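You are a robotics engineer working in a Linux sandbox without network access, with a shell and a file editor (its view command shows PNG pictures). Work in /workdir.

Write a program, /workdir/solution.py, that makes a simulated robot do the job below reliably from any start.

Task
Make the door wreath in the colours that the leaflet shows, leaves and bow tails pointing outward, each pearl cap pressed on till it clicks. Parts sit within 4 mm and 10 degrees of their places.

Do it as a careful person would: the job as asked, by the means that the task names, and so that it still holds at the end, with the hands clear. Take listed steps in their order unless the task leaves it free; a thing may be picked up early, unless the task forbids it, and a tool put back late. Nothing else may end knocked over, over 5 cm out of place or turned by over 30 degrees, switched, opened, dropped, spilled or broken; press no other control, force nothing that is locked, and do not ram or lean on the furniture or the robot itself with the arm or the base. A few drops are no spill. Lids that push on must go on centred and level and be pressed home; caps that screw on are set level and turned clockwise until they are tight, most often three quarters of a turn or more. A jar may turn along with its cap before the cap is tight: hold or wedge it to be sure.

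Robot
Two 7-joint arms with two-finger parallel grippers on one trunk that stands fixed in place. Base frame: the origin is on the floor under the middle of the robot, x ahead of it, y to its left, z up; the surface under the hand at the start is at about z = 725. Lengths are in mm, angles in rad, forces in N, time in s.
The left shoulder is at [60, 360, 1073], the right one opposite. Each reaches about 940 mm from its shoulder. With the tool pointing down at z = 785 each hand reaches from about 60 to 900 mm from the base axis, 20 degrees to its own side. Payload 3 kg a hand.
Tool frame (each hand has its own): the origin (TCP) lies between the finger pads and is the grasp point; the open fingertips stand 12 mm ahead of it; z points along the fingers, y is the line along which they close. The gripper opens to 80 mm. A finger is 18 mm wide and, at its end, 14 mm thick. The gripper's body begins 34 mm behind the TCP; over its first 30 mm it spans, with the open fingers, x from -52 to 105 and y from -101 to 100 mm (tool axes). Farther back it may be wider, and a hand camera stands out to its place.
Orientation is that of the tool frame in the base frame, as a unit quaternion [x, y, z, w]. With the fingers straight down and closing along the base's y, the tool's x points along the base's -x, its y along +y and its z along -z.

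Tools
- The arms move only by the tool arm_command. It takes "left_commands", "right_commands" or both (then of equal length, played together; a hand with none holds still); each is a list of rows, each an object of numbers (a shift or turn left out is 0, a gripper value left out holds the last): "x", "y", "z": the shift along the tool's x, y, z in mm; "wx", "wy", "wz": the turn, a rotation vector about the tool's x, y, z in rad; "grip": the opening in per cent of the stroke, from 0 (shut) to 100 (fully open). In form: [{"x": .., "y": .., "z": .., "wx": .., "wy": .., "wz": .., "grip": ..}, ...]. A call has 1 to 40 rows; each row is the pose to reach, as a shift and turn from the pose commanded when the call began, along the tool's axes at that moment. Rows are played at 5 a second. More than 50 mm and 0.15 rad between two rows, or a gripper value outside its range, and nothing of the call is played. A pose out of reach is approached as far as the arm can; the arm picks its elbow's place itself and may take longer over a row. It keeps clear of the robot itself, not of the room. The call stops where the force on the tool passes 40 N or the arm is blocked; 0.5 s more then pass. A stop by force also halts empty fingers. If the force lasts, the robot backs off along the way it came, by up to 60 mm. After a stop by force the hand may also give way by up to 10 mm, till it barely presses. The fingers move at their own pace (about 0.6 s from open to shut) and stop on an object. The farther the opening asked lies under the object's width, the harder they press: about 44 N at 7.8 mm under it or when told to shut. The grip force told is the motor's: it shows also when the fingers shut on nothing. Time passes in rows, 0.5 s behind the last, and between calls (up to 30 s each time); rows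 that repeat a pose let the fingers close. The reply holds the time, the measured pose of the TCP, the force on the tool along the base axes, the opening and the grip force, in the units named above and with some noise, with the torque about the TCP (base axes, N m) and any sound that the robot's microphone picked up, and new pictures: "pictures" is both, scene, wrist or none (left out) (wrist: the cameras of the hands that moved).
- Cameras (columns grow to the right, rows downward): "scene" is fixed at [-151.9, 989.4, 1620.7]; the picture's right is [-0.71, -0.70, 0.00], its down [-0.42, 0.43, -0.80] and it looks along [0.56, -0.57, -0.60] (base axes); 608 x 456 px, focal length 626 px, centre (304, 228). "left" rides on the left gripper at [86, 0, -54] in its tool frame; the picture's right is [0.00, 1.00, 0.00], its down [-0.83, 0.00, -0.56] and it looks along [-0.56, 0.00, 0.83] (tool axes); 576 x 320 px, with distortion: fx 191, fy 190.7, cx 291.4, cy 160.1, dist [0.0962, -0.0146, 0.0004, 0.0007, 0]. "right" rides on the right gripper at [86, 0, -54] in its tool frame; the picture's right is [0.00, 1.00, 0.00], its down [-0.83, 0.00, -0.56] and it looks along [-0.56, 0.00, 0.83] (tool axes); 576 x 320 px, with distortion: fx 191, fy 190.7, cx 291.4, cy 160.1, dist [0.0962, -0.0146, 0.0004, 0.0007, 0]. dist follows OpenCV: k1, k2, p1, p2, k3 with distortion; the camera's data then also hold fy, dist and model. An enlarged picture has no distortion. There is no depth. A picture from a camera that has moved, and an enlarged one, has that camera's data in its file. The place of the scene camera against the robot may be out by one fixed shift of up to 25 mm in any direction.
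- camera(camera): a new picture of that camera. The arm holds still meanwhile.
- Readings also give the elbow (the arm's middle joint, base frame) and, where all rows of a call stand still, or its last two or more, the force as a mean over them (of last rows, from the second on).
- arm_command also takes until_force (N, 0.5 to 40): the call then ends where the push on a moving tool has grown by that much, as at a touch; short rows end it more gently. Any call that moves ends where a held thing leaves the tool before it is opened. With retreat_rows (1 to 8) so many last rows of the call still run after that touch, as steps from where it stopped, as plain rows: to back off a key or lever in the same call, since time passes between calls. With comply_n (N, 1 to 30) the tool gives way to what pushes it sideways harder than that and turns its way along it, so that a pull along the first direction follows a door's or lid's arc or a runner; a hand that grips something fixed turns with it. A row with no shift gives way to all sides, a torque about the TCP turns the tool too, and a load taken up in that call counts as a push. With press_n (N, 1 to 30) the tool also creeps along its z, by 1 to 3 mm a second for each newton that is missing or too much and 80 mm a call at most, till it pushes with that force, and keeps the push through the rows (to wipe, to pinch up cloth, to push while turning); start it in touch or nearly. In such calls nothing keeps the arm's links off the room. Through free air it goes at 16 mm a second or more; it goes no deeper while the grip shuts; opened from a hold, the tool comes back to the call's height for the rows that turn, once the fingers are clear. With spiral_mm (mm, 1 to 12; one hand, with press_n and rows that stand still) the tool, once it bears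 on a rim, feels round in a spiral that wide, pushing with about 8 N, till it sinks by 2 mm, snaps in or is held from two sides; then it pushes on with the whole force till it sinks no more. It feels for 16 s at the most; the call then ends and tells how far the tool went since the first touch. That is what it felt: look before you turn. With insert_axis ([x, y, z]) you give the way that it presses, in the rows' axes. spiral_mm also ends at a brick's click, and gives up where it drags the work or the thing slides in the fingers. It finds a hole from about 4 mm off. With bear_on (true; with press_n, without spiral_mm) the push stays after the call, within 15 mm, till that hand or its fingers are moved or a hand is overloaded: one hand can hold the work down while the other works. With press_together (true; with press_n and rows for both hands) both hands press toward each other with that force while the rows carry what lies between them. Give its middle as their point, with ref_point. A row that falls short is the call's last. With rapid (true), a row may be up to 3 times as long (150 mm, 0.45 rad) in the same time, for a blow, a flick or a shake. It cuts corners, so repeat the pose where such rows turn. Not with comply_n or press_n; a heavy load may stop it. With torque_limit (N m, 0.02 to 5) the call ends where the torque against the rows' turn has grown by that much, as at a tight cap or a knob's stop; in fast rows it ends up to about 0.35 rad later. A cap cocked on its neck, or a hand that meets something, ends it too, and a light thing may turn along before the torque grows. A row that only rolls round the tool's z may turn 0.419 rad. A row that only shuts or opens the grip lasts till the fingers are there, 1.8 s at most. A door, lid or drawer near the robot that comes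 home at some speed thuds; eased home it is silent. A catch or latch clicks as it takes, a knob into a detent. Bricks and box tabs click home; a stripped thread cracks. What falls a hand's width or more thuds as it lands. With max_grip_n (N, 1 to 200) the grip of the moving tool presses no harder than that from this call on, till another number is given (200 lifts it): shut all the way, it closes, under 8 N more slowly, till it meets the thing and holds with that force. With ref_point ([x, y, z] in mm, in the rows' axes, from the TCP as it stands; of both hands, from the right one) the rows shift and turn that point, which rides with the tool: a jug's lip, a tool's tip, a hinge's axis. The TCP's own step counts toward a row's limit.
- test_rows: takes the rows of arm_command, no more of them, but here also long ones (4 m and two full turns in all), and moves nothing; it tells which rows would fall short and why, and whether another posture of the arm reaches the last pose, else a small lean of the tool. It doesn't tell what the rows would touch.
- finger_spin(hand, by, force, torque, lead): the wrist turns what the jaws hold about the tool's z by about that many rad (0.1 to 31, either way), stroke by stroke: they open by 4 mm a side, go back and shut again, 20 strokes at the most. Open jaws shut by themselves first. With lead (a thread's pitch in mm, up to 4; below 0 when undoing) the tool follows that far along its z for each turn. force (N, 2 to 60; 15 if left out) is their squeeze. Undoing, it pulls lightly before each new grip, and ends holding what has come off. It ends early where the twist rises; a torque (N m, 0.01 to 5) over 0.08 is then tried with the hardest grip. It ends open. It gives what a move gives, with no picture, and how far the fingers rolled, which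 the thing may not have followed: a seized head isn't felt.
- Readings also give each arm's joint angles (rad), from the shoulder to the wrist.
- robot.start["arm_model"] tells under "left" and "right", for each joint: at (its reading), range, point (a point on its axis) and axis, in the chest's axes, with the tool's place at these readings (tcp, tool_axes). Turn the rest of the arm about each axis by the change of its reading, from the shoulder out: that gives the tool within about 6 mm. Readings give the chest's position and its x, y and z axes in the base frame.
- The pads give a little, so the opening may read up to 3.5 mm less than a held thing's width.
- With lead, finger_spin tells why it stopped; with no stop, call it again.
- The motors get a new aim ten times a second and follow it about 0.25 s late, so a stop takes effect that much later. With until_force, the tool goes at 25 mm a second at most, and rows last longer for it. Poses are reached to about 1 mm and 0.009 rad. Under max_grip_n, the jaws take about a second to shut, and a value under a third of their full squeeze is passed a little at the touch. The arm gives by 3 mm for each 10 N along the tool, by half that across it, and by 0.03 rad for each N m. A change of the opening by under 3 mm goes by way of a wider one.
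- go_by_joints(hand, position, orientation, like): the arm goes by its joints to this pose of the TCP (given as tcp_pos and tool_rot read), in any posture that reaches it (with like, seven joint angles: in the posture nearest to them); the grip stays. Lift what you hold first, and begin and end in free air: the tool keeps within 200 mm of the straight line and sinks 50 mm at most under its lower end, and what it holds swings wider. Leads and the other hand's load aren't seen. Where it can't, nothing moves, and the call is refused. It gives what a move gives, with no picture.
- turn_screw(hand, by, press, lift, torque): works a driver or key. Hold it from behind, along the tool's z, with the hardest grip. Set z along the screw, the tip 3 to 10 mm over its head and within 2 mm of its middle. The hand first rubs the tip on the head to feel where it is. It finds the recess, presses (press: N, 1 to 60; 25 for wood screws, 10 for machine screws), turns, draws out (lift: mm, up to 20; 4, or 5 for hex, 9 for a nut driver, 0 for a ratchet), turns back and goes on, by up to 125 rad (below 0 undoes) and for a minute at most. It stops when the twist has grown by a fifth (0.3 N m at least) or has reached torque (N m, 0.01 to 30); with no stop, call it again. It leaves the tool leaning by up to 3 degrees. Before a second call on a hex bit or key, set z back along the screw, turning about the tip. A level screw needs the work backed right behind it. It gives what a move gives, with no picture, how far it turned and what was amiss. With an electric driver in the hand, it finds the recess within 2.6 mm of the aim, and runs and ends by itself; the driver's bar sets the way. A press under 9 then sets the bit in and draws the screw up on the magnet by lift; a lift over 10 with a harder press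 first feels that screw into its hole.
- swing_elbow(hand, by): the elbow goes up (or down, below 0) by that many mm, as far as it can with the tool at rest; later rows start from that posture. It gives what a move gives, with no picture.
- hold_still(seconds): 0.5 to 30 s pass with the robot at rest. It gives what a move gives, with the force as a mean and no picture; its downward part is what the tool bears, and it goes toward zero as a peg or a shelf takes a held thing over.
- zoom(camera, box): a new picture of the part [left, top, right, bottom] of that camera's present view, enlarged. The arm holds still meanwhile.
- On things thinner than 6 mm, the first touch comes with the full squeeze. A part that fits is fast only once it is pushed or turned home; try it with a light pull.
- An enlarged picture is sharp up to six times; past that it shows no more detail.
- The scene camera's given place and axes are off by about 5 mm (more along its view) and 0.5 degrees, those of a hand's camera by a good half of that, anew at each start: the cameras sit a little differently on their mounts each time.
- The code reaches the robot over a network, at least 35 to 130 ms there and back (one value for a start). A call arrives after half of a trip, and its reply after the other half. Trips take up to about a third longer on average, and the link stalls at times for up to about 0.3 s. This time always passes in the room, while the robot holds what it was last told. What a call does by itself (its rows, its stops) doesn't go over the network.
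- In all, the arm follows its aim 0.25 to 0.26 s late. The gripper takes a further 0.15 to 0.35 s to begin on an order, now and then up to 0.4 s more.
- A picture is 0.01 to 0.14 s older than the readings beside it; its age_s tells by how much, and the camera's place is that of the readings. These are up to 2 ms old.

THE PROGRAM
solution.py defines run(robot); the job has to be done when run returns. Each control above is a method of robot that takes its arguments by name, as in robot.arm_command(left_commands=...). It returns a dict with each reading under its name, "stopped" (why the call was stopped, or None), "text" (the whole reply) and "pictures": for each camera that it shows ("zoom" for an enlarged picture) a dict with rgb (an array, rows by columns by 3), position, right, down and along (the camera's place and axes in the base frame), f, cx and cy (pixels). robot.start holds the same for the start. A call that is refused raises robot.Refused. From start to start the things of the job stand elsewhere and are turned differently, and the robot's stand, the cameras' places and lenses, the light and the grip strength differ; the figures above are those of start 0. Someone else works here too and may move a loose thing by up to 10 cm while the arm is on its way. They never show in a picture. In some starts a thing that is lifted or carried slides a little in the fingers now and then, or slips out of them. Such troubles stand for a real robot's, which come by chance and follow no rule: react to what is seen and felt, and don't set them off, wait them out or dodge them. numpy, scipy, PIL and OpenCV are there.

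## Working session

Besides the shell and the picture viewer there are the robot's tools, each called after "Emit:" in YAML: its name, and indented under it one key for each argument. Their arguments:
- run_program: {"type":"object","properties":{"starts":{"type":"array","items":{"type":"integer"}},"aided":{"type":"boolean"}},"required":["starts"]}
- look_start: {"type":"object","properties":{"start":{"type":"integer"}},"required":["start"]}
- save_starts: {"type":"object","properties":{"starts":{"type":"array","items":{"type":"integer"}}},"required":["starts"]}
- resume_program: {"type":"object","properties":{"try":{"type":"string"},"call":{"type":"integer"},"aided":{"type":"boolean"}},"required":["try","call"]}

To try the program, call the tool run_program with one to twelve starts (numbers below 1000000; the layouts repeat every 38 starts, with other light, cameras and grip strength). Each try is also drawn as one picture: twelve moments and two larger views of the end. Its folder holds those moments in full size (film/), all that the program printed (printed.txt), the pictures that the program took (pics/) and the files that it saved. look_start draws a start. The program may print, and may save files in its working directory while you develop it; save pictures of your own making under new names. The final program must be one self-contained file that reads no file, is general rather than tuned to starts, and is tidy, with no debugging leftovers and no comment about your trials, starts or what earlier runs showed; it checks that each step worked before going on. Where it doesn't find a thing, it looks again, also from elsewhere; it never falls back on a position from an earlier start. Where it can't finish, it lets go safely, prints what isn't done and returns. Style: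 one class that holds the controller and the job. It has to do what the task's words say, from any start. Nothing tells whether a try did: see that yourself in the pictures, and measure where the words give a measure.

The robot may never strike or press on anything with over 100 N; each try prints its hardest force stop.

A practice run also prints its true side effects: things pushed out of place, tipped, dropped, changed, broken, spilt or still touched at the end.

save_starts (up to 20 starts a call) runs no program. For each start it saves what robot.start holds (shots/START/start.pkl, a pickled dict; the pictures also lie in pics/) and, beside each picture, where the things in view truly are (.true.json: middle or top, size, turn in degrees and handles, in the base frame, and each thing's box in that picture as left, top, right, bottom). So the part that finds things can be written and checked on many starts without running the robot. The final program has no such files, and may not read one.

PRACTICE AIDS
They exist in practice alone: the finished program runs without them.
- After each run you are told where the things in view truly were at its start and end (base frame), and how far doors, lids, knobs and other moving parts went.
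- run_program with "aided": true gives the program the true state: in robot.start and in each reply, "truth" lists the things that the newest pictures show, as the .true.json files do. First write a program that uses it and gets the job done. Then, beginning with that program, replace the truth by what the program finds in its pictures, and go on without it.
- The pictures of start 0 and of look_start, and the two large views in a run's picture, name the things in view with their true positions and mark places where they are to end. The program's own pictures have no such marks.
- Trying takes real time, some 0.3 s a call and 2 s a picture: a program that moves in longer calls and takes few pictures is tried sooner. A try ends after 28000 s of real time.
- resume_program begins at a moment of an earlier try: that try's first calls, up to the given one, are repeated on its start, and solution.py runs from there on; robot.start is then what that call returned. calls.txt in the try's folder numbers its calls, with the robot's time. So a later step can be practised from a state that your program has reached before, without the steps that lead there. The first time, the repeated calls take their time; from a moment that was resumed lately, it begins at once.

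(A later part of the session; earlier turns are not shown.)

```bash
cd /workdir && cat dev/src/c_vision.py
```

```text
    # ---- finding outlines ----

    def score(self, view, colour):
        """How much each pixel looks like a colour; the step at the outline of such a thing is about 1."""
        if colour not in view.scores:
            rgb = cv2.GaussianBlur(view.rgb.astype(np.float32), (0, 0), 0.6) * self.white_balance[view.hand] + 3
            if colour not in HUES:
                view.scores[colour] = np.log(rgb.min(-1) + 10) / np.float32(0.45)
            else:
                hue, saturation, _ = cv2.split(cv2.cvtColor(rgb.astype(np.float32), cv2.COLOR_RGB2HSV))
                low, high, least = HUES[colour]
                inside = (high - low) / 2 - np.abs((hue - (low + high) / 2 + 180) % 360 - 180)
                view.scores[colour] = np.clip(0.5 + np.minimum(inside / 4, (saturation - least) / 0.16), 0, 1)
        return view.scores[colour].astype(np.float32)

    @staticmethod
    def sample(image, pixels):
        flat = np.asarray(pixels, np.float32).reshape(-1, pixels.shape[-2], 2)
        values = cv2.remap(image, flat, None, cv2.INTER_LINEAR, borderMode=cv2.BORDER_REPLICATE)
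        return values.reshape(pixels.shape[:-1] + image.shape[2:])

    def cover(self, view, held=()):
        """The pixels hidden by the fingers and by some bodies in the tool frame."""
        hidden = np.zeros(view.rgb.shape[:2], np.uint8)
        for piece in finger_pieces(view.opening) + [piece for piece, _ in held]:
            pixels = self.project(view, place(view.tool, piece))[0]
            cv2.fillConvexPoly(hidden, cv2.convexHull(np.clip(pixels, -2e4, 2e4).astype(np.int32)), 1)
        return cv2.dilate(hidden, np.ones((9, 9), np.uint8)) > 0

    def outline(self, view, bodies, screens):
        """Points on the outline of coloured convex pieces that shows among some others: place, normal and colour."""
        hulls = []
        for index, (piece, colour) in enumerate([*bodies, *screens]):
            pixels, seen = self.project(view, piece)
            if seen[:, 2].min() > 15 and (pixels.max(0) > 0).all() and (pixels.min(0) < view.rgb.shape[1::-1]).all():
                order = cv2.convexHull(pixels.astype(np.float32), returnPoints=False)[:, 0]
                hulls.append((np.linalg.norm(seen.mean(0)), piece[order], pixels[order], LOOKS.index(colour) + 1, index))
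        labels = np.zeros(view.rgb.shape[:2], np.uint8)
        rows = [np.zeros((0, 8))]
        for _, corners, pixels, label, index in sorted(hulls, key=lambda hull: -hull[0]):
            cv2.fillConvexPoly(labels, np.rint(pixels * 8).astype(np.int32), label, shift=3)
            if index >= len(bodies):
                continue
            corners = np.c_[corners, pixels]
            sides = np.roll(corners, -1, 0) - corners
            lengths = np.linalg.norm(sides[:, 3:], axis=1) + 1e-9
            along = np.arange(0, lengths.sum(), 4.0)
            side = np.searchsorted(np.cumsum(lengths), along)
            share = 1 - (np.cumsum(lengths)[side] - along) / lengths[side]
            normals = sides[side][:, [4, 3]] * [1, -1] / lengths[side, None]
            rows.append(np.c_[corners[side] + share[:, None] * sides[side], normals, np.full(len(side), label)])
        rows = np.concatenate(rows)
        rows = rows[((rows[:, 3:5] > 5) & (rows[:, 3:5] < np.array(labels.shape[::-1]) - 6)).all(1)]
        inner, outer = (tuple(np.rint(rows[:, 3:5] + k * rows[:, 5:7]).astype(int).T[::-1]) for k in (-1.5, 2.5))
        rows = rows[(labels[inner] == rows[:, 7]) & (labels[outer] != rows[:, 7]) & ~view.hidden[outer]]
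        return rows[:, :3], rows[:, 5:7], rows[:, 7].astype(int) - 1

    def edges(self, view, bodies, reach, screens=()):
        """Looks across a predicted outline for the real one: the gaps in mm, and the directions they lie in."""
        points, normals, labels = self.outline(view, bodies, screens)
        if not len(points):
            return Record(points=points, ways=points, gaps=np.zeros(0), found=np.zeros(0, bool))
        pixels, seen = self.project(view, points)
        ways = np.c_[normals, -(normals * seen[:, :2]).sum(1) / seen[:, 2]] * view.focus[0] / seen[:, 2:]
        scale = np.linalg.norm(ways, axis=1)
        span = int(max(3, reach * np.median(scale)))
        window = int(np.clip(0.6 * np.median(scale), 2, 5))
        probes = pixels[:, None] + np.arange(-span - window, span + window + 1)[:, None] * normals[:, None]
        profiles = np.zeros(probes.shape[:2])
        for label in set(labels):
            profiles[labels == label] = self.sample(self.score(view, LOOKS[label]), probes[labels == label])
        kernel = np.linspace(1, 0.4, window)
        steps = ndimage.correlate1d(profiles, np.r_[kernel[::-1], 0, -kernel] / kernel.sum())[:, window:-window]
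        steps = np.maximum(steps, -steps * np.take([REVERSAL.get(look, 0) for look in LOOKS], labels)[:, None])
        steps[self.sample(view.hidden.astype(np.float32), probes[:, window:-window]) > 0] = 0
        worth = np.tanh(steps) * (1 - 0.3 * np.abs(np.linspace(-1, 1, 2 * span + 1)))
        best = np.clip(worth.argmax(1), 1, 2 * span - 1)
        before, peak, after = (steps[np.arange(len(best)), best + k] for k in (-1, 0, 1))
        nudge = np.clip(0.5 * (after - before) / np.maximum(2 * peak - before - after, 1e-6), -1, 1)
        return Record(points=points, ways=ways / scale[:, None] @ self.camera_pose(view)[:3, :3].T,
                      gaps=(best - span + nudge) / scale, found=peak > 0.25)

    @staticmethod
    def leverage(edges, pose):
        """How the gaps close per shift and turn about the axes of a pose."""
        ways = edges.ways @ pose[:3, :3]
        return np.c_[ways, np.cross(place(np.linalg.inv(pose), edges.points), ways)]

    @staticmethod
    def robust_step(rows, gaps, scale, spread, prior):
        """The step that closes most of the gaps, held to a prior step with some spread."""
        step = np.zeros(len(spread))
        for _ in range(4):
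            weights = 1 / (1 + ((gaps - rows @ step) / scale) ** 2) / (3 * scale) ** 2
            step = np.linalg.solve(rows.T * weights @ rows + np.diag(spread ** -2.0),
                                   rows.T * weights @ gaps + prior / spread ** 2)
        return step

    def align(self, views, bodies, pose, spread, reach=5.0, screens=()):
        """Fits the pose of coloured pieces to pictures, with a spread for each axis of shift and turn.

        It also gives the share of the outline that matches, and how many more points match than don't.
        """
        start, spread = pose, np.r_[spread[:3], np.radians(spread[3:])] + 1e-4
        for reach in np.r_[np.geomspace(reach, 1.5, 5), 1.5, 1.5]:
            edges = [self.edges(view, moved(pose, bodies), reach, screens) for view in views]
            rows = np.concatenate([self.leverage(e, pose)[e.found] for e in edges])
            gaps = np.concatenate([e.gaps[e.found] for e in edges])
            pose = pose @ twist(self.robust_step(rows, gaps, reach / 4, spread, offset(pose, start)))
        matches = [e.found & (np.abs(e.gaps) < 0.7) for e in edges]
        shares = [match.sum() / max(len(match), 25) for match in matches]
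        return Record(pose=pose, share=(min(shares) + np.mean(shares)) / 2, support=(2 * np.hstack(matches) - 1).sum())

    @staticmethod
    def bodies(colour, pose=np.eye(4)):
        return moved(pose, [(piece, colour) for piece in FORMS[colour].pieces] + FORMS[colour].marks)

    def held_bodies(self):
        return self.bodies(self.held.part.colour, self.held.pose)

    def silhouette(self, view, colour, point):
        """The patch of a colour nearest to a point: the distance field round it and its reach in all directions."""
        patch = cv2.morphologyEx((self.score(view, colour) > 0.5).astype(np.uint8), cv2.MORPH_CLOSE, np.ones((5, 5)))
        labels = ndimage.label(patch)[0]
        solid = np.argwhere(cv2.erode(patch, np.ones((9, 9))))
        if not len(solid):
            return None
        nearest = solid[np.linalg.norm(solid[:, ::-1] - self.project(view, point[None])[0], axis=1).argmin()]
        patch = ndimage.binary_fill_holes(labels == labels[tuple(nearest)])
        away = cv2.GaussianBlur(ndimage.distance_transform_edt(~(patch | view.hidden)).astype(np.float32), (0, 0), 1.5)
        pixels = np.argwhere(patch)[:, ::-1]
        ways = lathe((1, 0), sides=24)[:, :2]
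        return Record(field=np.dstack([away, np.gradient(away, axis=1), np.gradient(away, axis=0)]), ways=ways,
                      reach=(pixels @ ways.T).max(0))

    def rough_poses(self, views, colour, point):
        """The few poses, out of all the ways a part can lie, in which it best fills its patches in the pictures."""
        form = FORMS[colour]
        corners, solid = form.corners - form.middle, form.solid
        poses = np.concatenate([shift(*point) @ turn("ZXY", np.arange(0, 360, 25), *lean) for lean in LEANS])
        patches = [self.silhouette(view, colour, point) for view in views]
        if None in patches:
            return []
        for iteration in range(14):
            rows, gaps = [], []
            arms = corners @ poses[:, :3, :3].transpose(0, 2, 1)
            for view, patch in zip(views, patches):
                pixels, seen = self.project(view, arms + poses[:, None, :3, 3])
                values = self.sample(patch.field, pixels) * solid[:, None]
                reach = pixels @ patch.ways.T
                short = np.maximum(patch.reach - reach.max(1), 0)
                ways = np.concatenate([-values[..., 1:], patch.ways * (short[..., None] > 0)], 1)
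                ways = ways @ self.camera_pose(view)[:3, :2].T
                levers = np.concatenate([arms, np.take_along_axis(arms, reach.argmax(1)[..., None], 1)], 1)
                rows.append(np.concatenate([ways, np.cross(levers, ways) / 20 * (iteration > 1)], 2))
                gaps.append(np.c_[values[..., 0], short] * seen[..., 2].mean(1, keepdims=True) / view.focus[0])
            rows, gaps = np.concatenate(rows, 1), np.concatenate(gaps, 1)
            weighted = rows.transpose(0, 2, 1) / (1 + (gaps[:, None] / 5) ** 2)
            step = np.linalg.solve(weighted @ rows + np.eye(6), weighted @ gaps[..., None])[..., 0]
            poses[:, :3, :3] = Rotation.from_rotvec(step[:, 3:] / 20).as_matrix() @ poses[:, :3, :3]
            poses[:, :3, 3] += step[:, :3]
        lowest = place(poses, corners)[..., 2].min(1)
        misfit = np.log1p(gaps).mean(1) + 0.02 * np.maximum(np.abs(lowest - TABLE - 8) - 12, 0)
        best = []
        for pose in poses[np.argsort(misfit)[:80]] @ shift(*-form.middle):
            if len(best) < 4 and all(form.tree.query(place(np.linalg.inv(other) @ pose, form.corners))[0].max() > 4
                                     for other in best):
                best.append(pose)
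        return best

    def fit_part(self, views, colour, point):
        """The best fit of a loose part near a point, or None."""
        if colour == "white":
            return self.fit_pearl(views, point)
        fits = [self.align(views, self.bodies(colour), pose, [20, 20, 20, 30, 30, 30], 5, self.screens(point))
                for pose in self.rough_poses(views, colour, point)]
        return max(fits, key=lambda fit: fit.share, default=None)

    def fit_pearl(self, views, point):
        """The best fit of a pearl cap near a point, or None; one that has rolled over shows its flat face and hole."""
        centred = shift(*-FORMS["white"].middle)
        bodies = self.bodies("white", centred)
        fits = [self.align(views, bodies, shift(*(point + step)), [20, 20, 20, 0, 0, 0], 9)
                for step in lathe((0, 0), (9, 0), sides=4)[3:]]
        upright = max(fits, key=lambda fit: fit.share)
        fits = [self.align(views, bodies, upright.pose @ turn("ZX", yaw, lean), [3, 3, 3, 20, 20, 0], 3)
                for lean, step in ((25, 120), (80, 40), (115, 40), (150, 72), (180, 360)) for yaw in range(0, 360, step)]
        fit = max(fits, key=lambda fit: fit.support)
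        if fit.support < upright.support + 25:
            fit = upright
        fit.pose = fit.pose @ turn("z", np.degrees(np.arctan2(fit.pose[2, 1], fit.pose[2, 0]))) @ centred
        inside = self.project(views[0], place(fit.pose, FORMS["white"].points))[0]
        tints = [self.sample(self.score(views[0], colour), inside) for colour in KINDS if colour != "white"]
        return fit if np.max(tints, 0).mean() < 0.3 else None

    def screens(self, point):
        """What there is of the wreath round a point."""
        bodies = moved(self.ring, sum(self.wreath_bodies(), []))
        return [body for body in bodies if np.linalg.norm(body[0].mean(0) - point) < 110]

    def calibrate(self, views):
        """Fits the ring's pose and both cameras' places on their hands to pictures of the bare ring."""
        spread = np.r_[20, 20, 0.02, 1e-4, 1e-4, 0.1, np.tile([3, 3, 3, 0.01, 0.01, 0.01], 2)]
        start = self.ring
        for reach in (9, 7, 5, 4, 3, 2, 1.5, 1.5, 1.5):
            rows, gaps, shares = [], [], []
            for view in views:
                edges = self.edges(view, moved(self.ring, BARE_RING), reach)
                camera = -self.leverage(edges, self.camera_pose(view))
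                rows.append(np.hstack([self.leverage(edges, self.ring)]
                                      + [camera * (hand == view.hand) for hand in HANDS])[edges.found])
                gaps.append(edges.gaps[edges.found])
                shares.append((np.abs(gaps[-1]) < 0.7).sum() / max(len(edges.gaps), 25))
            prior = np.r_[offset(self.ring, start), -np.concatenate([self.mount_errors[hand] for hand in HANDS])]
            step = self.robust_step(np.concatenate(rows), np.concatenate(gaps), reach / 4, spread, prior)
            self.ring = self.ring @ twist(step[:6])
            for hand, change in zip(HANDS, step[6:].reshape(2, 6)):
                self.mount_errors[hand] = self.mount_errors[hand] + change
        return float(np.median(shares))

    # ---- the map of the table ----

    def balance_colours(self):
        """Takes the grey of the table as each camera's white."""
        for hand in HANDS:
            pixels = [view.rgb[:200, 100:-100].reshape(-1, 3) for view in self.overviews if view.hand == hand]
            pixels = np.concatenate(pixels).astype(float)
            grey = np.median(pixels[np.ptp(pixels, axis=1) < 0.25 * pixels.max(1)], 0)
            self.white_balance[hand] = (grey.mean() / grey).astype(np.float32)
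        for view in self.overviews:
            view.scores.clear()

    def draw_layers(self):
        """Maps of the table from above, each cell from the nearest picture: colours, spots and brightness slopes."""
        nearest = np.full(GROUND.shape[:2], np.inf)
        around = np.rint(lathe((18 / CELL, 0), sides=12)[:, :2]).astype(int)
        self.layers = {}
        for view in self.overviews:
            pixels, seen = self.project(view, GROUND + [0, 0, BOARD])
            layers = {colour: self.sample(self.score(view, colour), pixels) for colour in HUES}
            light = self.sample(self.score(view, "white"), pixels)
            coloured = np.max([layers[colour] for colour in HUES], 0)
            disc = cv2.getStructuringElement(cv2.MORPH_ELLIPSE, (19, 19))
            layers["white"] = cv2.morphologyEx(light, cv2.MORPH_TOPHAT, disc) * (1 - coloured)
            layers["dark"] = cv2.morphologyEx(light, cv2.MORPH_BLACKHAT, disc[::2, ::2]) * layers["wood"]
            layers["spot"] = light - np.sort([np.roll(light, step, (0, 1)) for step in around], 0)[-3]
            layers["rise_x"], layers["rise_y"] = np.gradient(cv2.GaussianBlur(light, (0, 0), 1.0))
            shown = (seen[..., 2] > 0) & (np.abs(pixels[..., 0] - 288) < 280) & (np.abs(pixels[..., 1] - 105) < 100)
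            shown &= self.sample(view.hidden.astype(np.float32), pixels) == 0
            distance = np.where(shown, np.linalg.norm(seen, axis=-1), np.inf)
            better = distance < nearest
            nearest[better] = distance[better]
            for name, layer in layers.items():
                self.layers.setdefault(name, np.zeros_like(layer))[better] = layer[better]

    def find_ring(self):
        """The ring's pose from the map: a wooden band round a hole, turned so that the sockets' colours match."""
        radius = np.hypot(*np.mgrid[-62:63, -62:63]) * CELL
        band, hole = (radius > 82) & (radius < 118), radius < 74
        wood = np.max([self.layers[colour] for colour in HUES], 0)
        match = cv2.filter2D(wood, -1, (band / band.sum() - hole / hole.sum()).astype(np.float32))
        row, column = np.unravel_index(match.argmax(), match.shape)
        if match.max() < 0.5:
            return None
        poses = shift(MAP_X[row], MAP_Y[column], TABLE) @ turn("z", np.arange(360))
        spots = self.cells(place(poses, np.array([fitting(step)[:3, 3] for step in (0,) + SOCKETS])))
        red, green = (cv2.GaussianBlur(self.layers[colour], (0, 0), 3)[spots] for colour in ("red", "green"))
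        return poses[(3 * red[:, 0] + green[:, 1:].sum(1)).argmax()]

    def find_line(self, rise, length, centres, yaws):
        """The pose (x across, y along) of the straight line on which the brightness rises most."""
        rise = cv2.GaussianBlur(np.clip(rise, -0.25, 0.25), (0, 0), 1.0)
        line = grid([0], np.linspace(-length / 2, length / 2, 60), [0])
        fits = []
        for yaw in yaws:
            strength = rise[self.cells(centres[:, None] + place(turn("z", yaw), line))].mean(1)
            fits.append((strength.max(), shift(*centres[strength.argmax()]) @ turn("z", yaw)))
        strength, pose = max(fits, key=lambda fit: fit[0])
        return pose if strength > 0.06 else None

    def find_backdrop(self):
        """Finds the foot of the leaflet and the wall at the table's right end."""
        self.leaflet = self.find_line(self.layers["rise_x"], LEAFLET.width,
                                      grid(np.arange(700, 1020, 2), np.arange(-150, 300, 6), [TABLE]), range(-16, 17))
        self.wall = self.find_line(-self.layers["rise_y"], 400, grid([500], np.arange(-740, -420, 2), [TABLE]),
                                   range(-105, -74))
        if self.leaflet is not None:
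            self.fit_leaflet()

    def fit_leaflet(self):
        """Refines the leaflet's pose by the outline of its lower part."""
        views = [view for view in self.overviews if view.tool[0, 3] > 500]
        lean = turn("y", LEAFLET.lean)
        sheet = [(place(lean, block(0.2, LEAFLET.width, 0, 120)), "white")]
        rest = [(place(self.leaflet @ lean, block(0.2, LEAFLET.width + 30, 100, 160)), "white")]
        self.leaflet = self.align(views, sheet, self.leaflet, [8, 8, 0, 0, 0, 2], 12, rest).pose

    def loose_parts(self, colour):
        """The things of a colour that lie on the map away from the wreath and the leaflet."""
        layer = self.layers[colour]
        if colour == "white":
            mask, least, most, height = layer > 0.8, 100, 800, 19
        else:
            mask, least, most, height = cv2.morphologyEx(layer, cv2.MORPH_CLOSE, np.ones((3, 3))) > 0.5, 260, 9000, 32
        labels, _ = ndimage.label(mask & self.open_ground(colour))
        parts = []
        for index, box in enumerate(ndimage.find_objects(labels), 1):
            patch = labels[box] == index
            if least <= patch.sum() * CELL ** 2 <= most and max(patch.shape) * CELL < 160:
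                cloud = GROUND[box][patch]
                likeness = np.clip(len(cloud) * CELL ** 2 / (1200 if KINDS[colour] == "blossom" else 400), 0.6, 1)
                if colour == "white":
                    narrow, wide = np.linalg.eigvalsh(np.cov(cloud[:, :2].T))
                    likeness = np.percentile(self.layers["spot"][box][patch], 75)
                    likeness *= (narrow / wide) ** 0.3 * min(len(cloud) * CELL ** 2 / 200, 1)
                reach = min(np.linalg.norm((cloud.mean(0) - self.shoulder(hand))[:2]) for hand in HANDS)
                if likeness > 0.5 and reach < 940:
                    top = cloud + [0, 0, height + self.boards[box][patch].max() - TABLE]
                    parts.append(loose_part(colour, cloud.mean(0) + [0, 0, 12], top, likeness))
        return parts

    def open_ground(self, colour):
        """The cells in which a patch of this colour is neither part of the wreath nor a picture on the leaflet."""
        own = np.zeros(GROUND.shape[:2], np.uint8)
        for piece, piece_colour in sum(self.wreath_bodies(), [(HANGER, "red"), (HANGER, "white")]):
            if piece_colour == colour:
                corners = np.transpose(self.cells(place(self.ring, piece))[::-1]).astype(np.int32)
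                cv2.fillConvexPoly(own, cv2.convexHull(corners), 1)
        own = ndimage.binary_dilation(own, iterations=6)
        return ~own & (self.backdrop_heights(0) < TABLE + 1)

    def wreath_bodies(self):
        """The fittings that show, and the parts that sit on the wreath, in the ring's frame."""
        done = [spot for spot in self.places if spot.pose is not None]
        covered = [(KINDS[spot.colour], spot.step) for spot in done if spot.step in PEGS]
        fittings = [holder(kind, step) for kind in STEPS for step in STEPS[kind] if (kind, step) not in covered]
        return fittings, [body for spot in done for body in self.bodies(spot.colour, spot.pose)]

    def backdrop_heights(self, margin):
        """The height map of the leaflet and the walls; where they haven't been found, of where they could be."""
        heights = np.full(GROUND.shape[:2], TABLE)
        if self.leaflet is None:
            heights[GROUND[..., 0] > 820] = 2000
        else:
            behind, aside, _ = place(np.linalg.inv(self.leaflet), GROUND).transpose(2, 0, 1)
            slope = np.clip((behind + margin) / np.tan(np.radians(LEAFLET.lean)), 0, LEAFLET.length)
            heights += slope * (np.abs(aside) < LEAFLET.width / 2 + 2 + margin)
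            heights[behind > LEAFLET.depth] = 2000
        heights[place(np.linalg.inv(self.wall_pose()), GROUND)[..., 0] > -margin] = 2000
        return heights

    def board_heights(self):
        """The height map of the wooden boards and the sockets on them."""
        wood = (self.layers["wood"] > 0.5) & (self.layers["yellow"] < 0.3)
        wood &= np.linalg.norm(GROUND - self.ring[:3, 3], axis=-1) > 126
        wood = cv2.morphologyEx(wood.astype(np.uint8), cv2.MORPH_OPEN, np.ones((7, 7)))
        boards = np.zeros(wood.shape, np.uint8)
        for contour in cv2.findContours(wood, cv2.RETR_EXTERNAL, cv2.CHAIN_APPROX_SIMPLE)[0]:
            if cv2.contourArea(contour) * CELL ** 2 > 15000:
                cv2.fillConvexPoly(boards, np.rint(cv2.boxPoints(cv2.minAreaRect(contour))).astype(np.int32), 1)
        parts = np.max([self.layers[colour] for colour in KINDS if colour != "white"], 0)
        holes = (cv2.blur(self.layers["dark"], (3, 3)) > 0.8) & (cv2.blur(parts, (7, 7)) < 0.15)
        holes &= ndimage.binary_erosion(boards, iterations=8) & (ndimage.maximum_filter(self.layers["white"], 13) < 1.3)
        return TABLE + BOARD * boards + 10.0 * ndimage.binary_dilation(holes, np.ones((3, 3)), iterations=3)

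    def blossom_order(self, view):
        """The blossoms' colours from the bow to the hanger in the leaflet's picture of the finished wreath, or None."""
        aside, up = np.meshgrid(np.arange(35.0, 175.0, 0.5), np.arange(14.0, 98.0, 0.5))
        panel = place(self.leaflet @ turn("y", LEAFLET.lean), np.dstack([0 * up, aside, up]))
        rgb = self.sample(view.rgb, self.project(view, panel)[0]).astype(np.float32)
        hue, saturation, value = cv2.split(cv2.cvtColor(rgb / np.median(rgb, (0, 1)), cv2.COLOR_RGB2HSV))
        levels = {}
        for colour in ("pink", "yellow", "purple"):
            apart = (hue - np.mean(HUES[colour][:2]) + 180) % 360 - 180
            likeness = (saturation * value * np.exp(-(apart / 20) ** 2)).ravel()
            best = np.argsort(likeness)[-120:]
            if np.median(likeness[best]) < 0.06:
                return None
            levels[colour] = np.median(up.ravel()[best])
        order = sorted(levels, key=levels.get)
        return order if np.diff([levels[colour] for colour in order]).min() > 8 else None
```

```bash
cd /workdir && cat dev/src/d_plan.py
```

```text
    # ---- planning ----

    def map_heights(self, without=None, boards_up_to=np.inf):
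        """The height map of everything on the table but for one loose part."""
        heights = np.maximum(self.surroundings, np.minimum(self.boards, boards_up_to))
        heights[np.abs(np.linalg.norm(GROUND - self.ring[:3, 3], axis=-1) - 100) < 21] = TABLE + 14
        clouds = [place(self.ring, FITTINGS)] + [part.cloud for part in self.loose if part is not without]
        clouds += [place(self.ring @ spot.pose, FORMS[spot.colour].points)
                   for spot in self.places if spot.pose is not None]
        cloud = np.concatenate(clouds)
        np.maximum.at(heights, self.cells(cloud), cloud[:, 2])
        return ndimage.maximum_filter(heights, 3)

    def update_heights(self):
        """Renews the map by which the arms travel; it leaves room for a part that isn't known."""
        self.heights = np.maximum(self.map_heights(), TABLE + 25)

    def working_room(self, tools, widths, heights):
        """The clearance of the gripper as it comes in along its z and shuts, or opens and leaves."""
        room = self.clearance(tools, widths, heights)
        for back in (0, 10, 25):
            room = np.minimum(room, self.clearance(tools @ shift(z=-back), widths + PLAY, heights))
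        return room

    def postures(self, hand, tools, costs, most=700):
        """Of some tool poses, the cheapest that a hand reaches: their indices, joint angles and costs with strain."""
        wrists = np.linalg.norm(tools[:, :3, 3] - WRIST * tools[:, :3, 2] - self.shoulder(hand), axis=1)
        index = np.flatnonzero(wrists < 825)
        index = index[np.argsort(costs[index] + np.maximum(wrists[index] - 740, 0) / 40)[:most]]
        joints, strain = self.solve_arm(hand, tools[index])
        reached = np.isfinite(strain)
        return index[reached], joints[reached], (costs[index] + strain)[reached]

    def setbacks_of(self, part):
        """The failed attempts at a part of this colour at this spot."""
        return [setback for setback in self.setbacks
                if setback.colour == part.colour and np.linalg.norm((setback.point - part.point)[:2]) < 20]

    def reach_for(self, tools):
        """The hand, tool pose and joint angles by which shut fingers best get to one of some poses."""
        tools = tools[self.clearance(tools @ shift(z=-10), 0, self.map_heights()) > 0]
        ways = [(cost, hand, tools[index], joints) for hand in HANDS
                for index, joints, cost in zip(*self.postures(hand, tools, tilt(tools) / 20))]
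        if not ways:
            raise RuntimeError("no hand gets there")
        return min(ways, key=lambda way: way[0])[1:]

    def plan_picks(self, part, hand, options, heights):
        """The grasps by which a hand can take a part from where it lies.

        The boards are mapped only roughly, so a grasp that seems to touch them is merely a worse one.
        """
        index = np.flatnonzero((part.pose @ options.poses)[:, 2, 2] < -0.45)
        tools = part.pose @ options.poses[index]
        clear = self.working_room(tools, options.widths[index], self.map_heights(part, part.cloud[:, 2].min())) > 0
        index, tools = index[clear], tools[clear]
        room = self.working_room(tools, options.widths[index], heights)
        costs = options.costs[index] + (tilt(tools) / 45) ** 2 + np.exp(-room.clip(0) / 1.5) + np.sqrt(-room.clip(max=0)) * 2
        for failed in (setback.tool for setback in self.setbacks_of(part)):
            costs += 4 * np.abs(tools[:, :3, 1] @ failed[:3, 1]) ** 8 * (tools[:, :3, 2] @ failed[:3, 2]).clip(0) ** 8
        chosen, joints, costs = self.postures(hand, tools, costs)
        joints, strain = self.solve_arm(hand, tools[chosen] @ shift(z=-STANDOFF), joints)
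        reached = np.isfinite(strain)
        index = index[chosen[reached]]
        return Record(hand=hand, grasps=options.poses[index], widths=options.widths[index],
                      joints=joints[reached], costs=costs[reached])

    def rough_grasps(self, part, hand, spin):
        """Grasps that only serve to fetch a part: from the arm's side, across whatever comes between the pads.

        With a spin about the tool's z, one finger is lower than the other.
        """
        outward = part.point - self.shoulder(hand)
        swerve, lean, flip, back, lift = grid(range(-60, 61, 10), (10, 22, 30, 37, 45), (0, 180),
                                              range(-15, min(int(part.form.radius), 30), 5), (2, 6, 11)).T
        lift += np.sin(np.radians(lean)) * (9 + 16 * np.sin(np.radians(abs(spin))))
        heading = np.degrees(np.arctan2(outward[1], outward[0]))
        tools = shift(*part.point[:2], part.cloud[:, 2].min()) @ turn("z", heading + swerve) @ shift(-back, 0, lift)
        tools = tools @ turn("y", -lean) @ DOWN @ turn("z", flip + spin) @ shift(z=-12)
        seen = place(np.linalg.inv(tools), part.cloud)
        between = (np.abs(seen[..., 0]) < 9.5) & (seen[..., 2] < 12)
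        contacts = []
        for side in (-1, 1):
            weights = np.exp(side * seen[..., 1]) * between + 1e-40
            contacts.append(np.einsum("nk,nkj->nj", weights / weights.sum(1, keepdims=True), seen))
        middles, spans = (contacts[0] + contacts[1]) / 2, contacts[1] - contacts[0]
        skew = np.hypot(spans[:, 0], spans[:, 2]) / np.maximum(spans[:, 1], 1)
        at_edge = sum(np.maximum(np.abs(contact[:, [0, 2]] - [0, 3]) - 6, 0).sum(1) for contact in contacts)
        costs = 2 + 8 * skew ** 2 + at_edge / 3 + np.abs(back) / 20
        good = (between.sum(1) > 40) & (spans[:, 1] > 8) & (spans[:, 1] < 64) & (skew < 0.5) & (at_edge < 9)
        good &= np.maximum(contacts[0][:, 2], contacts[1][:, 2]) < 9.5
        poses = np.linalg.inv(part.pose) @ tools[good] @ shift(y=middles[good, 1])
        return Record(poses=poses, widths=spans[good, 1] + 2, costs=costs[good])

    def best_plan(self, picks, index, targets, costs, heights, slack):
        """The cheapest of some pairs of a pick and a pose to take the part to, or None."""
        tools = targets @ picks.grasps[index]
        kept = np.argsort(costs)[:4000]
        room = self.working_room(tools[kept], picks.widths[index[kept]], heights) + slack
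        kept, room = kept[room > 0], room[room > 0]
        chosen, joints, costs = self.postures(picks.hand, tools[kept], costs[kept] + np.exp(-room / 1.5))
        if not len(chosen):
            return None
        costs += 0.05 * np.abs(joints - picks.joints[index[kept[chosen]]]).max(1)
        best = kept[chosen[costs.argmin()]]
        return Record(hand=picks.hand, grasp=picks.grasps[index[best]], width=picks.widths[index[best]],
                      pick_joints=picks.joints[index[best]], joints=joints[costs.argmin()], target=targets[best],
                      cost=costs.min(), place=None)

    def plan_seating(self, part, picks, places, heights):
        """The best way to take a part straight to one of some places on the wreath, or None."""
        turns = turn("z", np.arange(part.form.sides) * 360 / part.form.sides)
        seats = np.concatenate([self.ring @ spot.seat @ turns for spot in places])
        index, seat = grid(np.flatnonzero(tilt(picks.grasps) < 31), range(len(seats))).T.astype(int)
        costs = picks.costs[index] + (tilt(picks.grasps[index]) / 20) ** 2
        plan = self.best_plan(picks, index, seats[seat], costs, heights, 1.2)
        if plan is not None:
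            plan.place = min(places, key=lambda spot: np.linalg.norm((self.ring @ spot.seat - plan.target)[:3, 3]))
        return plan

    def free_spots(self, heights):
        """A few places on the bare table with room round them, handy for both arms."""
        room = ndimage.distance_transform_edt((heights < TABLE + 1) & self.tabletop) * CELL
        reach = np.max([np.linalg.norm((GROUND - self.shoulder(hand))[..., :2], axis=-1) for hand in HANDS], 0)
        costs = np.maximum(reach - 560, 0) / 100 + np.maximum(75 - room, 0) / 12
        spots = []
        for _ in range(3):
            spots.append(GROUND[np.unravel_index(costs.argmin(), costs.shape)])
            costs[np.linalg.norm(GROUND - spots[-1], axis=-1) < 50] = np.inf
        return np.array(spots)

    def plan_relay(self, part, picks, heights):
        """The best way to put a part down on a free spot, as nearly the right way up as can be, or None."""
        index, lean, base = grid(range(len(picks.costs)), range(-130, 131, 10), (0, 1)).T.astype(int)
        grasps = picks.grasps[index]
        bases = np.array([part.form.rest, shift(*-part.pose[:3, 3]) @ part.pose])
        lying = bases[base] @ grasps @ turn("y", lean) @ np.linalg.inv(grasps)
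        amiss = np.degrees(np.arccos(np.clip(lying[:, 2, :3] @ part.form.rest[2, :3], -1, 1)))
        lying = shift(z=TABLE - place(lying, part.form.corners)[..., 2].min(1)) @ lying
        costs = picks.costs[index] + amiss / 6 + base + (tilt(lying @ grasps) / 45) ** 2
        costs += (place(lying, part.form.middle[None])[:, 0, 2] - TABLE) / 4
        kept = np.flatnonzero((lying @ grasps)[:, 2, 2] < -0.35)
        kept = kept[self.clearance(lying[kept] @ grasps[kept], 40, np.full(heights.shape, TABLE)) > 1]
        kept = kept[np.argsort(costs[kept])[:30]]
        if not len(kept):
            return None
        spots = self.free_spots(heights)
        option, spot, yaw = grid(kept, range(len(spots)), range(0, 360, 30)).T.astype(int)
        targets = turn("z", yaw) @ lying[option]
        targets = shift(*(spots[spot] - place(targets, part.form.middle[None])[:, 0])[:, :2].T) @ targets
        return self.best_plan(picks, index[option], targets, costs[option] + 0.2 * spot, heights, 0.0)

    def plan(self, part, places):
        """How to move a part: straight to the wreath if that can be done, else to a better spot."""
        heights = self.map_heights(part)
        picks = [self.plan_picks(part, hand, part.form.grasps, heights) for hand in HANDS]
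        plans = [self.plan_seating(part, options, places, heights) for options in picks if places and len(options.costs)]
        if not any(plan and plan.cost < 5 for plan in plans):
            for spins in ([0], [-20, 20], [-40, 40]):
                picks += [self.plan_picks(part, hand, self.rough_grasps(part, hand, spin), heights)
                          for hand in HANDS for spin in spins]
                plans += [self.plan_relay(part, options, heights) for options in picks if len(options.costs)]
                picks = []
                if any(plans):
                    break
        return min(filter(None, plans), key=lambda plan: plan.cost, default=None)
```

```bash
cd /workdir && cat dev/src/e_job.py
```

```text
    # ---- taking stock ----

    def survey(self):
        """Takes pictures of the whole table, each time from slightly different places, and maps them."""
        aside = (0, 55, 25)[self.surveys % 3]
        self.surveys += 1
        self.overviews = []
        for hand, lanes in (("left", (560, 330, 100)), ("right", (-100, -310))):
            for lane, y in enumerate(lanes):
                for x in (380, 570, 755)[::(-1) ** lane]:
                    self.travel(hand, shift(x, y + aside, 950) @ DOWN)
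                    self.overviews.append(self.wide_view(hand))
        if not self.white_balance:
            self.balance_colours()
        self.draw_layers()
        if self.leaflet is None or self.wall is None:
            self.find_backdrop()
        ring = self.find_ring()
        if ring is None or self.leaflet is None:
            raise RuntimeError("the ring or the leaflet wasn't found")
        if not self.ring_measured or np.abs(offset(self.ring, ring) / [8, 8, 8, 1, 1, 0.1]).max() > 1:
            self.ring, self.ring_measured = ring, False
        self.take_stock()
        self.map_is_fresh = True

    def take_stock(self):
        """Lists the loose parts on the map and works out where the hands may go."""
        self.boards = self.board_heights()
        self.loose = []
        for colour in KINDS:
            found = self.loose_parts(colour)
            if colour == "white":
                found += [self.part_at(spot) for spot in self.free_places(colour)]
                found.sort(key=lambda part: 0.4 * len(self.setbacks_of(part)) - min(part.likeness, 1.3))
                found = found[:len(PEGS) - sum(spot.filled for spot in self.places if spot.colour == colour)]
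            self.loose += found
        things = np.vstack([place(self.ring, lathe((120, 0)))] + [part.point for part in self.loose if part.likeness >= 1])
        corners = np.r_[np.argwhere(self.tabletop), np.transpose(self.cells(things))][:, ::-1].astype(np.int32)
        self.tabletop = cv2.fillConvexPoly(self.tabletop.astype(np.uint8), cv2.convexHull(corners), 1) > 0
        unknown = ndimage.distance_transform_edt(~self.tabletop) * CELL > 110
        self.surroundings = np.maximum(self.backdrop_heights(5), TABLE + 110 * unknown)
        self.update_heights()

    def part_at(self, spot):
        """A part that may be lying at a place on the wreath, where the map wouldn't show it."""
        point = place(self.ring @ spot.seat, FORMS[spot.colour].middle[None])
        return loose_part(spot.colour, point[0], point, 0.3)

    def calibrate_cameras(self):
        """Finds the exact places of the hand cameras from pictures of the bare ring."""
        views = []
        for hand in sorted(HANDS, key=self.parked.get):
            taken = []
            centre = self.ring[:3, 3] + [0, 0, 20]
            for distance in (200, 300, 200, 300):
                taken.append(self.look(hand, centre, 115, [distance - 20, distance + 20], taken))
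            fittings = [(self.ring @ fitting(step))[:3, 3] + [0, 0, 20] for step in SOCKETS]
            for point in sorted(fittings, key=lambda point: np.linalg.norm(point - self.shoulder(hand)))[:3]:
                taken.append(self.look(hand, point, 65, (125, 145), taken[4:]))
            views += taken
        if self.calibrate(views) < 0.5:
            self.map_is_fresh = False
            raise RuntimeError("the ring doesn't look as expected")
        self.calibrated = self.ring_measured = True
        self.draw_layers()
        self.fit_leaflet()
        self.take_stock()

    def measure_ring(self):
        """Fits the ring's pose to new pictures."""
        centre = self.ring[:3, 3] + [0, 0, 20]
        views = [self.look("left", centre, 125, (220, 300))]
        views.append(self.look("left", centre, 125, (220, 300), views))
        self.follow_ring(views, 9)
        self.ring_measured = True

    def follow_ring(self, views, reach=4):
        """Corrects the ring's pose by its sockets and pegs in some pictures, or else by all that is on it."""
        fittings, seated = self.wreath_bodies()
        spread = [5, 5, 0, 0, 0, 2]
        fit = self.align(views, fittings, self.ring, spread, reach, moved(self.ring, seated))
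        if fit.share < 0.5:
            fit = max(fit, self.align(views, fittings + seated, self.ring, spread, 10), key=lambda fit: fit.share)
        if fit.share < 0.4:
            self.map_is_fresh = self.ring_measured = False
            raise RuntimeError("the ring isn't where it was")
        self.ring = fit.pose

    def read_leaflet(self):
        """Lists the places to fill, in the leaflet's order and colours."""
        sheet = self.leaflet @ turn("y", LEAFLET.lean)
        views, order = [], None
        while order is None:
            if len(views) == 3:
                raise RuntimeError("the leaflet's colours can't be made out")
            views.append(self.look("left", place(sheet, np.array([[0, 105, 55]]))[0], 60, (240, 320), views, sheet[:3, 0]))
            order = self.blossom_order(views[-1])
        wanted = [("green", step) for step in SOCKETS] + [(order[abs(step) // 2 - 1], step) for step in PEGS]
        wanted += [("white", step) for step in PEGS] + [("red", 0)]
        self.places = [Record(colour=colour, step=step, seat=fitting(step) @ shift(z=FORMS[colour].seat),
                              pose=None, filled=False, clicked=False) for colour, step in wanted]

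    def handiest(self, point):
        """The hand for which a point is neither too far nor too near."""
        spans = {hand: np.linalg.norm((point - self.shoulder(hand))[:2]) for hand in HANDS}
        return min(HANDS, key=lambda hand: max(spans[hand], 1700 - 3 * spans[hand]) + 100 * self.parked[hand])

    def locate(self, part):
        """Measures a loose part's pose from two sides; tells whether it is there."""
        hand = self.handiest(part.point)
        views = [self.look(hand, part.point, part.form.radius + 16, (160, 220))]
        for _ in range(2):
            views.append(self.look(hand, part.point, part.form.radius + 16, (160, 220), views))
            for other in views[:-1]:
                fit = self.fit_part([other, views[-1]], part.colour, part.point)
                if fit and fit.share > (0.7 if part.colour == "white" else 0.55):
                    self.set_pose(part, fit.pose)
                    part.views = [other, views[-1]]
                    return True
        return False

    def set_pose(self, part, pose):
        part.pose, part.cloud = pose, place(pose, part.form.points)
        part.point = place(pose, part.form.middle[None])[0]
        self.update_heights()

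    def resting_pose(self, spot):
        return self.ring @ spot.seat @ turn("x", -FORMS[spot.colour].droop)

    def sits_at(self, spot, pose):
        """Whether a pose is that of a part which sits well in its place; for a pearl cap, the click tells the rest."""
        error = np.linalg.inv(self.resting_pose(spot)) @ pose
        aside, high, lean = np.hypot(*error[:2, 3]), error[2, 3], np.degrees(np.arccos(min(error[2, 2], 1)))
        if spot.colour == "white":
            return aside < 5 and -3 < high < 8 and lean < 35
        pitch = 360 / FORMS[spot.colour].sides
        yaw = (np.degrees(np.arctan2(error[1, 0], error[0, 0])) + pitch / 2) % pitch - pitch / 2
        return aside < 3 and abs(high) < 2.8 and lean < 6 and abs(yaw) < 8

    # ---- handling parts ----

    def pick(self, part, plan):
        """Takes a part and lifts it."""
        hand = plan.hand
        self.set_opening(hand, plan.width + PLAY)
        self.travel(hand, part.pose @ plan.grasp @ shift(z=-STANDOFF), plan.pick_joints)
        view = self.close_view(hand, part.point, part.form.radius + 10)
        bodies, screens = self.bodies(part.colour), self.screens(part.point)
        turning = 0 if part.colour == "white" else 3
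        pose = self.align(part.views + [view], bodies, part.pose, [2, 2, 2] + [turning] * 3, 2.5, screens).pose
        part.pose = None
        if self.align([view], bodies, pose, [1, 1, 1, 1, 1, 1], 2, screens).share < 0.4:
            raise RuntimeError("it isn't where it was")
        tool = pose @ plan.grasp
        if self.slide(hand, tool, until_force=5) > 2:
            self.withdraw(hand)
            raise RuntimeError("the fingers met something on the way in")
        miss = offset(self.tool(hand), tool)
        stopped = all(self.set_opening(hand, 0, max_grip_n=part.form.force) for _ in range(2))
        width = self.opening(hand)
        if stopped or width < max(0.4 * plan.width, 3) or (plan.place and abs(width + 0.8 - plan.width) > 4):
            self.let_go(hand, plan.width)
            raise RuntimeError(f"the grip is {width:.0f} mm wide")
        self.held = Record(hand=hand, part=part, pose=shift(miss[0], 0, miss[2]) @ np.linalg.inv(plan.grasp),
                           width=width, origin=tool, origin_joints=self.joints(hand))
        self.loose = [other for other in self.loose if other is not part]
        self.update_heights()
        self.slide(hand, shift(z=STANDOFF) @ tool, step=8)

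    def withdraw(self, hand):
        self.slide(hand, self.aims[hand] @ shift(z=-STANDOFF), step=8)

    def let_go(self, hand, width):
        """Opens the fingers and draws them back."""
        self.set_opening(hand, width + PLAY - 2)
        self.withdraw(hand)

    def lay_down(self):
        """Leaves the held part loose where it is."""
        held, self.held = self.held, None
        self.loose.append(held.part)
        self.set_pose(held.part, self.tool(held.hand) @ held.pose)
        held.part.pose = None
        self.let_go(held.hand, held.width)

    def put_down(self, tool, joints):
        """Sets the held part on the table."""
        hand = self.held.hand
        self.travel(hand, shift(z=STANDOFF) @ tool, joints)
        if self.slide(hand, shift(z=7) @ tool, until_force=5) < 1:
            self.slide(hand, shift(z=-1) @ tool, step=1, until_force=3)
        self.lay_down()

    def measure_held(self):
        """Measures how the part sits in the fingers."""
        held, form = self.held, self.held.part.form
        view = self.close_view(held.hand, place(self.tool(held.hand) @ held.pose, form.middle[None])[0], form.radius + 8)
        view.hidden = self.cover(view)
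        pearl = held.part.colour == "white"
        spread, screens = [3, 0.3, 3, 1, 0 if pearl else 6, 1], self.screens(view.tool[:3, 3])
        fit = self.align([view], self.held_bodies(), view.tool, spread, 6, screens)
        if fit.share < 0.75:
            starts = [shift(x, 0, z) for x, z in ((4, -2), (-4, 2), (2, 4), (-2, -4))]
            starts += [] if pearl else [turn("y", pitch) for pitch in (-20, 20)]
            fits = [self.align([view], self.held_bodies(), view.tool @ start, spread, 4, screens) for start in starts]
            fit = max([fit] + fits, key=lambda fit: fit.share)
        if fit.share > (0.7 if pearl else 0.5):
            held.pose = np.linalg.inv(view.tool) @ fit.pose @ held.pose
        elif not pearl:
            raise RuntimeError("it can't be made out in the fingers")

    def insert(self, plan):
        """Takes the held part over its place, lines it up by sight, and lowers it by feel until it is home."""
        hand, form, spot = plan.hand, self.held.part.form, plan.place
        seat = np.linalg.inv(self.ring) @ plan.target
        self.travel(hand, shift(z=HOVER) @ plan.target @ plan.grasp, plan.joints)
        for _ in range(3):
            self.measure_held()
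            self.follow_ring([self.close_view(hand, (self.ring @ seat)[:3, 3], 65)])
            home = self.ring @ seat @ np.linalg.inv(self.held.pose)
            if self.clearance(home, plan.width, self.map_heights()) < -5:
                raise RuntimeError("it has slid too far in the fingers")
            self.snapped = False
            if self.slide(hand, shift(z=form.entry + 4) @ home, until_force=4) < 1:
                self.slide(hand, shift(z=-1.5) @ home, step=1.2, until_force=4)
                for options in ({}, {"spiral_mm": 4}):
                    if not self.is_home(spot, home):
                        self.push(hand, 14 if spot.colour == "white" else 8, **options)
            if self.snapped or (self.tool(hand) - home)[2, 3] < 2.5:
                spot.pose, spot.clicked = np.linalg.inv(self.ring) @ plan.target @ turn("x", -form.droop), self.snapped
                return self.lay_down()
            self.slide(hand, shift(z=HOVER) @ home)
        raise RuntimeError("it doesn't go in")

    def is_home(self, spot, tool):
        """Whether the held part has clicked, or else has got down to where the tool was to take it."""
        return self.snapped or (spot.colour != "white" and (self.tool(self.held.hand) - tool)[2, 3] < 1.5)

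    def click_pearl(self, spot):
        """Presses a pearl cap that stands on its peg home with the shut fingertips."""
        yaw, lean = grid(range(0, 360, 30), (0, -15, 15)).T
        top = self.ring @ spot.seat @ shift(z=FORMS[spot.colour].corners[:, 2].max())
        hand, tool, joints = self.reach_for(top @ turn("ZY", yaw, lean) @ DOWN @ shift(z=-12))
        self.set_opening(hand, 0)
        self.travel(hand, shift(z=15) @ tool, joints)
        self.snapped = False
        self.slide(hand, shift(z=-1) @ tool, step=1.2, until_force=4)
        self.push(hand, 20)
        spot.clicked = self.snapped or (self.tool(hand) - tool)[2, 3] < 1.5
        self.withdraw(hand)
        if not spot.clicked:
            raise RuntimeError("it doesn't click")

    def doubt_pearls(self):
        """Takes the pearl caps near the hands as no longer clicked home."""
        for spot in self.places:
            if min(np.linalg.norm((self.ring @ spot.seat - self.tool(hand))[:3, 3]) for hand in HANDS) < 70:
                spot.clicked = False

    def make_room(self, spot):
        """Draws the ring back by its hanger's side if the leaflet leaves the hand no room over a place."""
        options = FORMS[spot.colour].grasps
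        upright = tilt(options.poses) < 11
        rooms = [self.working_room(self.ring @ shift(y=-back) @ spot.seat @ options.poses[upright],
                                   options.widths[upright], self.surroundings).max() for back in range(41)]
        if rooms[0] > 0 or max(rooms) <= 0:
            return
        back = np.argmax(np.minimum(rooms, 5))
        hand, tool, joints = self.reach_for(self.ring @ shift(0, -58, 17) @ turn("z", np.array([0, 180])) @ DOWN)
        way = -self.ring[:3, 1]
        self.set_opening(hand, 0)
        self.travel(hand, shift(z=STANDOFF) @ tool, joints)
        self.ring_measured = False
        if self.slide(hand, tool, until_force=5) < 2:
            short = self.slide(hand, shift(*way * (back + 7)) @ tool, step=2, until_force=15)
            self.ring = shift(*way * max(back - short, 0)) @ self.ring
            self.slide(hand, shift(*way * -6) @ self.aims[hand])
        self.withdraw(hand)
        self.update_heights()
        self.measure_ring()

    def check_place(self, view, spot):
        """Ticks off a place if a picture shows its part sitting well there; otherwise it is left in doubt."""
        start, before, spot.pose = self.ring @ spot.pose, spot.pose, None
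        spread = [2, 2, 2] + [0 if spot.colour == "white" else 4] * 3
        fit = self.align([view], self.bodies(spot.colour), start, spread, 5, self.screens(start[:3, 3]))
        spot.pose, spot.filled = before, False
        if (spot.clicked or spot.colour != "white") and fit.share > 0.5 and self.sits_at(spot, fit.pose):
            self.fill(spot, fit.pose)

    def fill(self, spot, pose):
        """Ticks off a place."""
        spot.filled, spot.pose = True, np.linalg.inv(self.ring) @ pose
        self.forget_parts_at(spot)

    def forget_parts_at(self, spot):
        point = self.part_at(spot).point
        self.loose = [part for part in self.loose
                      if part.colour != spot.colour or np.linalg.norm((part.point - point)[:2]) > 25]
        self.update_heights()

    # ---- the job ----

    def free_places(self, colour):
        """The places of a colour that are still to be filled; a pearl goes only on top of a blossom."""
        bare = [spot.step for spot in self.places if not spot.filled and KINDS[spot.colour] == "blossom"]
        return [spot for spot in self.places
                if spot.colour == colour and not spot.filled and not (colour == "white" and spot.step in bare)]

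    def get_ready(self):
        """Empties the hands and renews whatever isn't known any more."""
        if self.held:
            self.put_down(self.held.origin, self.held.origin_joints)
        if not self.map_is_fresh:
            self.survey()
        if not self.calibrated:
            self.calibrate_cameras()
        if not self.ring_measured:
            self.measure_ring()
        if not self.places:
            self.read_leaflet()

    def free_part(self, part, places):
        """For a part that is hemmed in: a plan once its neighbours are measured, or a neighbour to move away."""
        near = [other for other in self.loose if 0 < np.linalg.norm(other.point - part.point) < 110]
        near.sort(key=lambda other: np.linalg.norm(other.point - part.point))
        near = [other for other in near if other.pose is not None or self.locate(other)]
        for candidate in [part] + near:
            plan = self.plan(candidate, places if candidate is part else [])
            if plan:
                return candidate, plan
        part.pose = None
        raise RuntimeError("no hand can take it")

    def next_part(self, colour, places):
        """The part to see to: one whose place is in doubt, else the loose one with the fewest setbacks."""
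        for spot in places:
            if spot.pose is not None:
                self.forget_parts_at(spot)
                spot.pose = None
                self.loose.append(self.part_at(spot))
                return self.loose[-1]
        parts = [part for part in self.loose if part.colour == colour]
        if not parts:
            self.map_is_fresh = False
            raise RuntimeError("none is in sight")
        return min(parts, key=lambda part: (len(self.setbacks_of(part)), part.likeness < 0.9,
                                            np.linalg.norm(part.point - self.ring[:3, 3])))

    def move_a_part(self, colour):
        """Takes one loose part of a colour to the wreath, or a step nearer to it."""
        places = self.free_places(colour)
        if colour == "red" and places[0].pose is None:
            self.make_room(places[0])
        part = self.next_part(colour, places)
        self.setbacks.append(Record(colour=colour, point=part.point, tool=np.zeros((4, 4))))
        if part.pose is None and not self.locate(part):
            self.map_is_fresh = False
            raise RuntimeError("it isn't where it was")
        spot = next((spot for spot in places if self.sits_at(spot, part.pose)), None)
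        if spot is None:
            self.carry(part, places)
        elif colour == "white" and not spot.clicked:
            part.pose = None
            self.click_pearl(spot)
        else:
            self.fill(spot, part.pose)
        self.setbacks.pop()

    def carry(self, part, places):
        """Picks a part up, takes it to a place on the wreath or to a better spot, and looks whether it is home."""
        plan = self.plan(part, places)
        if plan is None:
            part, plan = self.free_part(part, places)
        self.setbacks[-1].tool = part.pose @ plan.grasp
        self.pick(part, plan)
        if plan.place is None:
            self.put_down(plan.target @ plan.grasp, plan.joints)
        else:
            self.insert(plan)
            view = self.close_view(plan.hand, part.point, 60)
            self.follow_ring([view])
            self.check_place(view, plan.place)
            if not plan.place.filled:
                raise RuntimeError("it doesn't seem to be home")

    def inspect(self):
        """Looks the wreath over; a place that doesn't look right is to be seen to again."""
        for middle in (0, 3, 6, -6, -3):
            point = (self.ring @ fitting(middle))[:3, 3] + [0, 0, 25]
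            view = self.look(self.handiest(point), point, 80, (160, 220), along=(0.4, 0, -0.9))
            self.follow_ring([view])
            for spot in self.places:
                if spot.filled and abs(spot.step - middle) <= 1 and KINDS[spot.colour] != "blossom":
                    self.check_place(view, spot)

    def clear_hands(self):
        """Sets down whatever is still held right where it is, and parks the arms."""
        if self.held:
            hand = self.held.hand
            self.slide(hand, shift(z=TABLE - self.tool(hand)[2, 3]) @ self.aims[hand], until_force=4)
            self.lay_down()
        for hand in HANDS:
            self.park(hand)

    def attempt(self, name, *actions):
        """Runs some actions in turn; tells whether all went well."""
        try:
            for action in actions:
                action()
            return True
        except (RuntimeError, self.robot.Refused) as trouble:
            print(f"{name}: {trouble}")
            return False

    def make_wreath(self):
        """Fills the places colour by colour, then checks the whole wreath and puts right what is amiss."""
        ready = any(self.attempt("getting ready", self.get_ready) for _ in range(4))
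        checked = False
        for _ in range(3 if ready else 0):
            for colour in dict.fromkeys(spot.colour for spot in self.places):
                for _ in range(3 * len(self.free_places(colour)) + 6):
                    if self.free_places(colour):
                        self.attempt(f"{colour} {KINDS[colour]}", self.get_ready, lambda: self.move_a_part(colour))
            checked = self.attempt("checking the wreath", self.get_ready, self.inspect)
            if checked and all(spot.filled for spot in self.places):
                break
        any(self.attempt("clearing the hands", self.clear_hands) for _ in range(2))
        missing = [f"{spot.colour} {KINDS[spot.colour]}" for spot in self.places if not spot.filled]
        missing += [] if checked else ["the last check" if ready else "the whole wreath"]
        print("Not done: " + ", ".join(missing) if missing else "The wreath is done.")


def run(robot):
    WreathMaker(robot).make_wreath()
```

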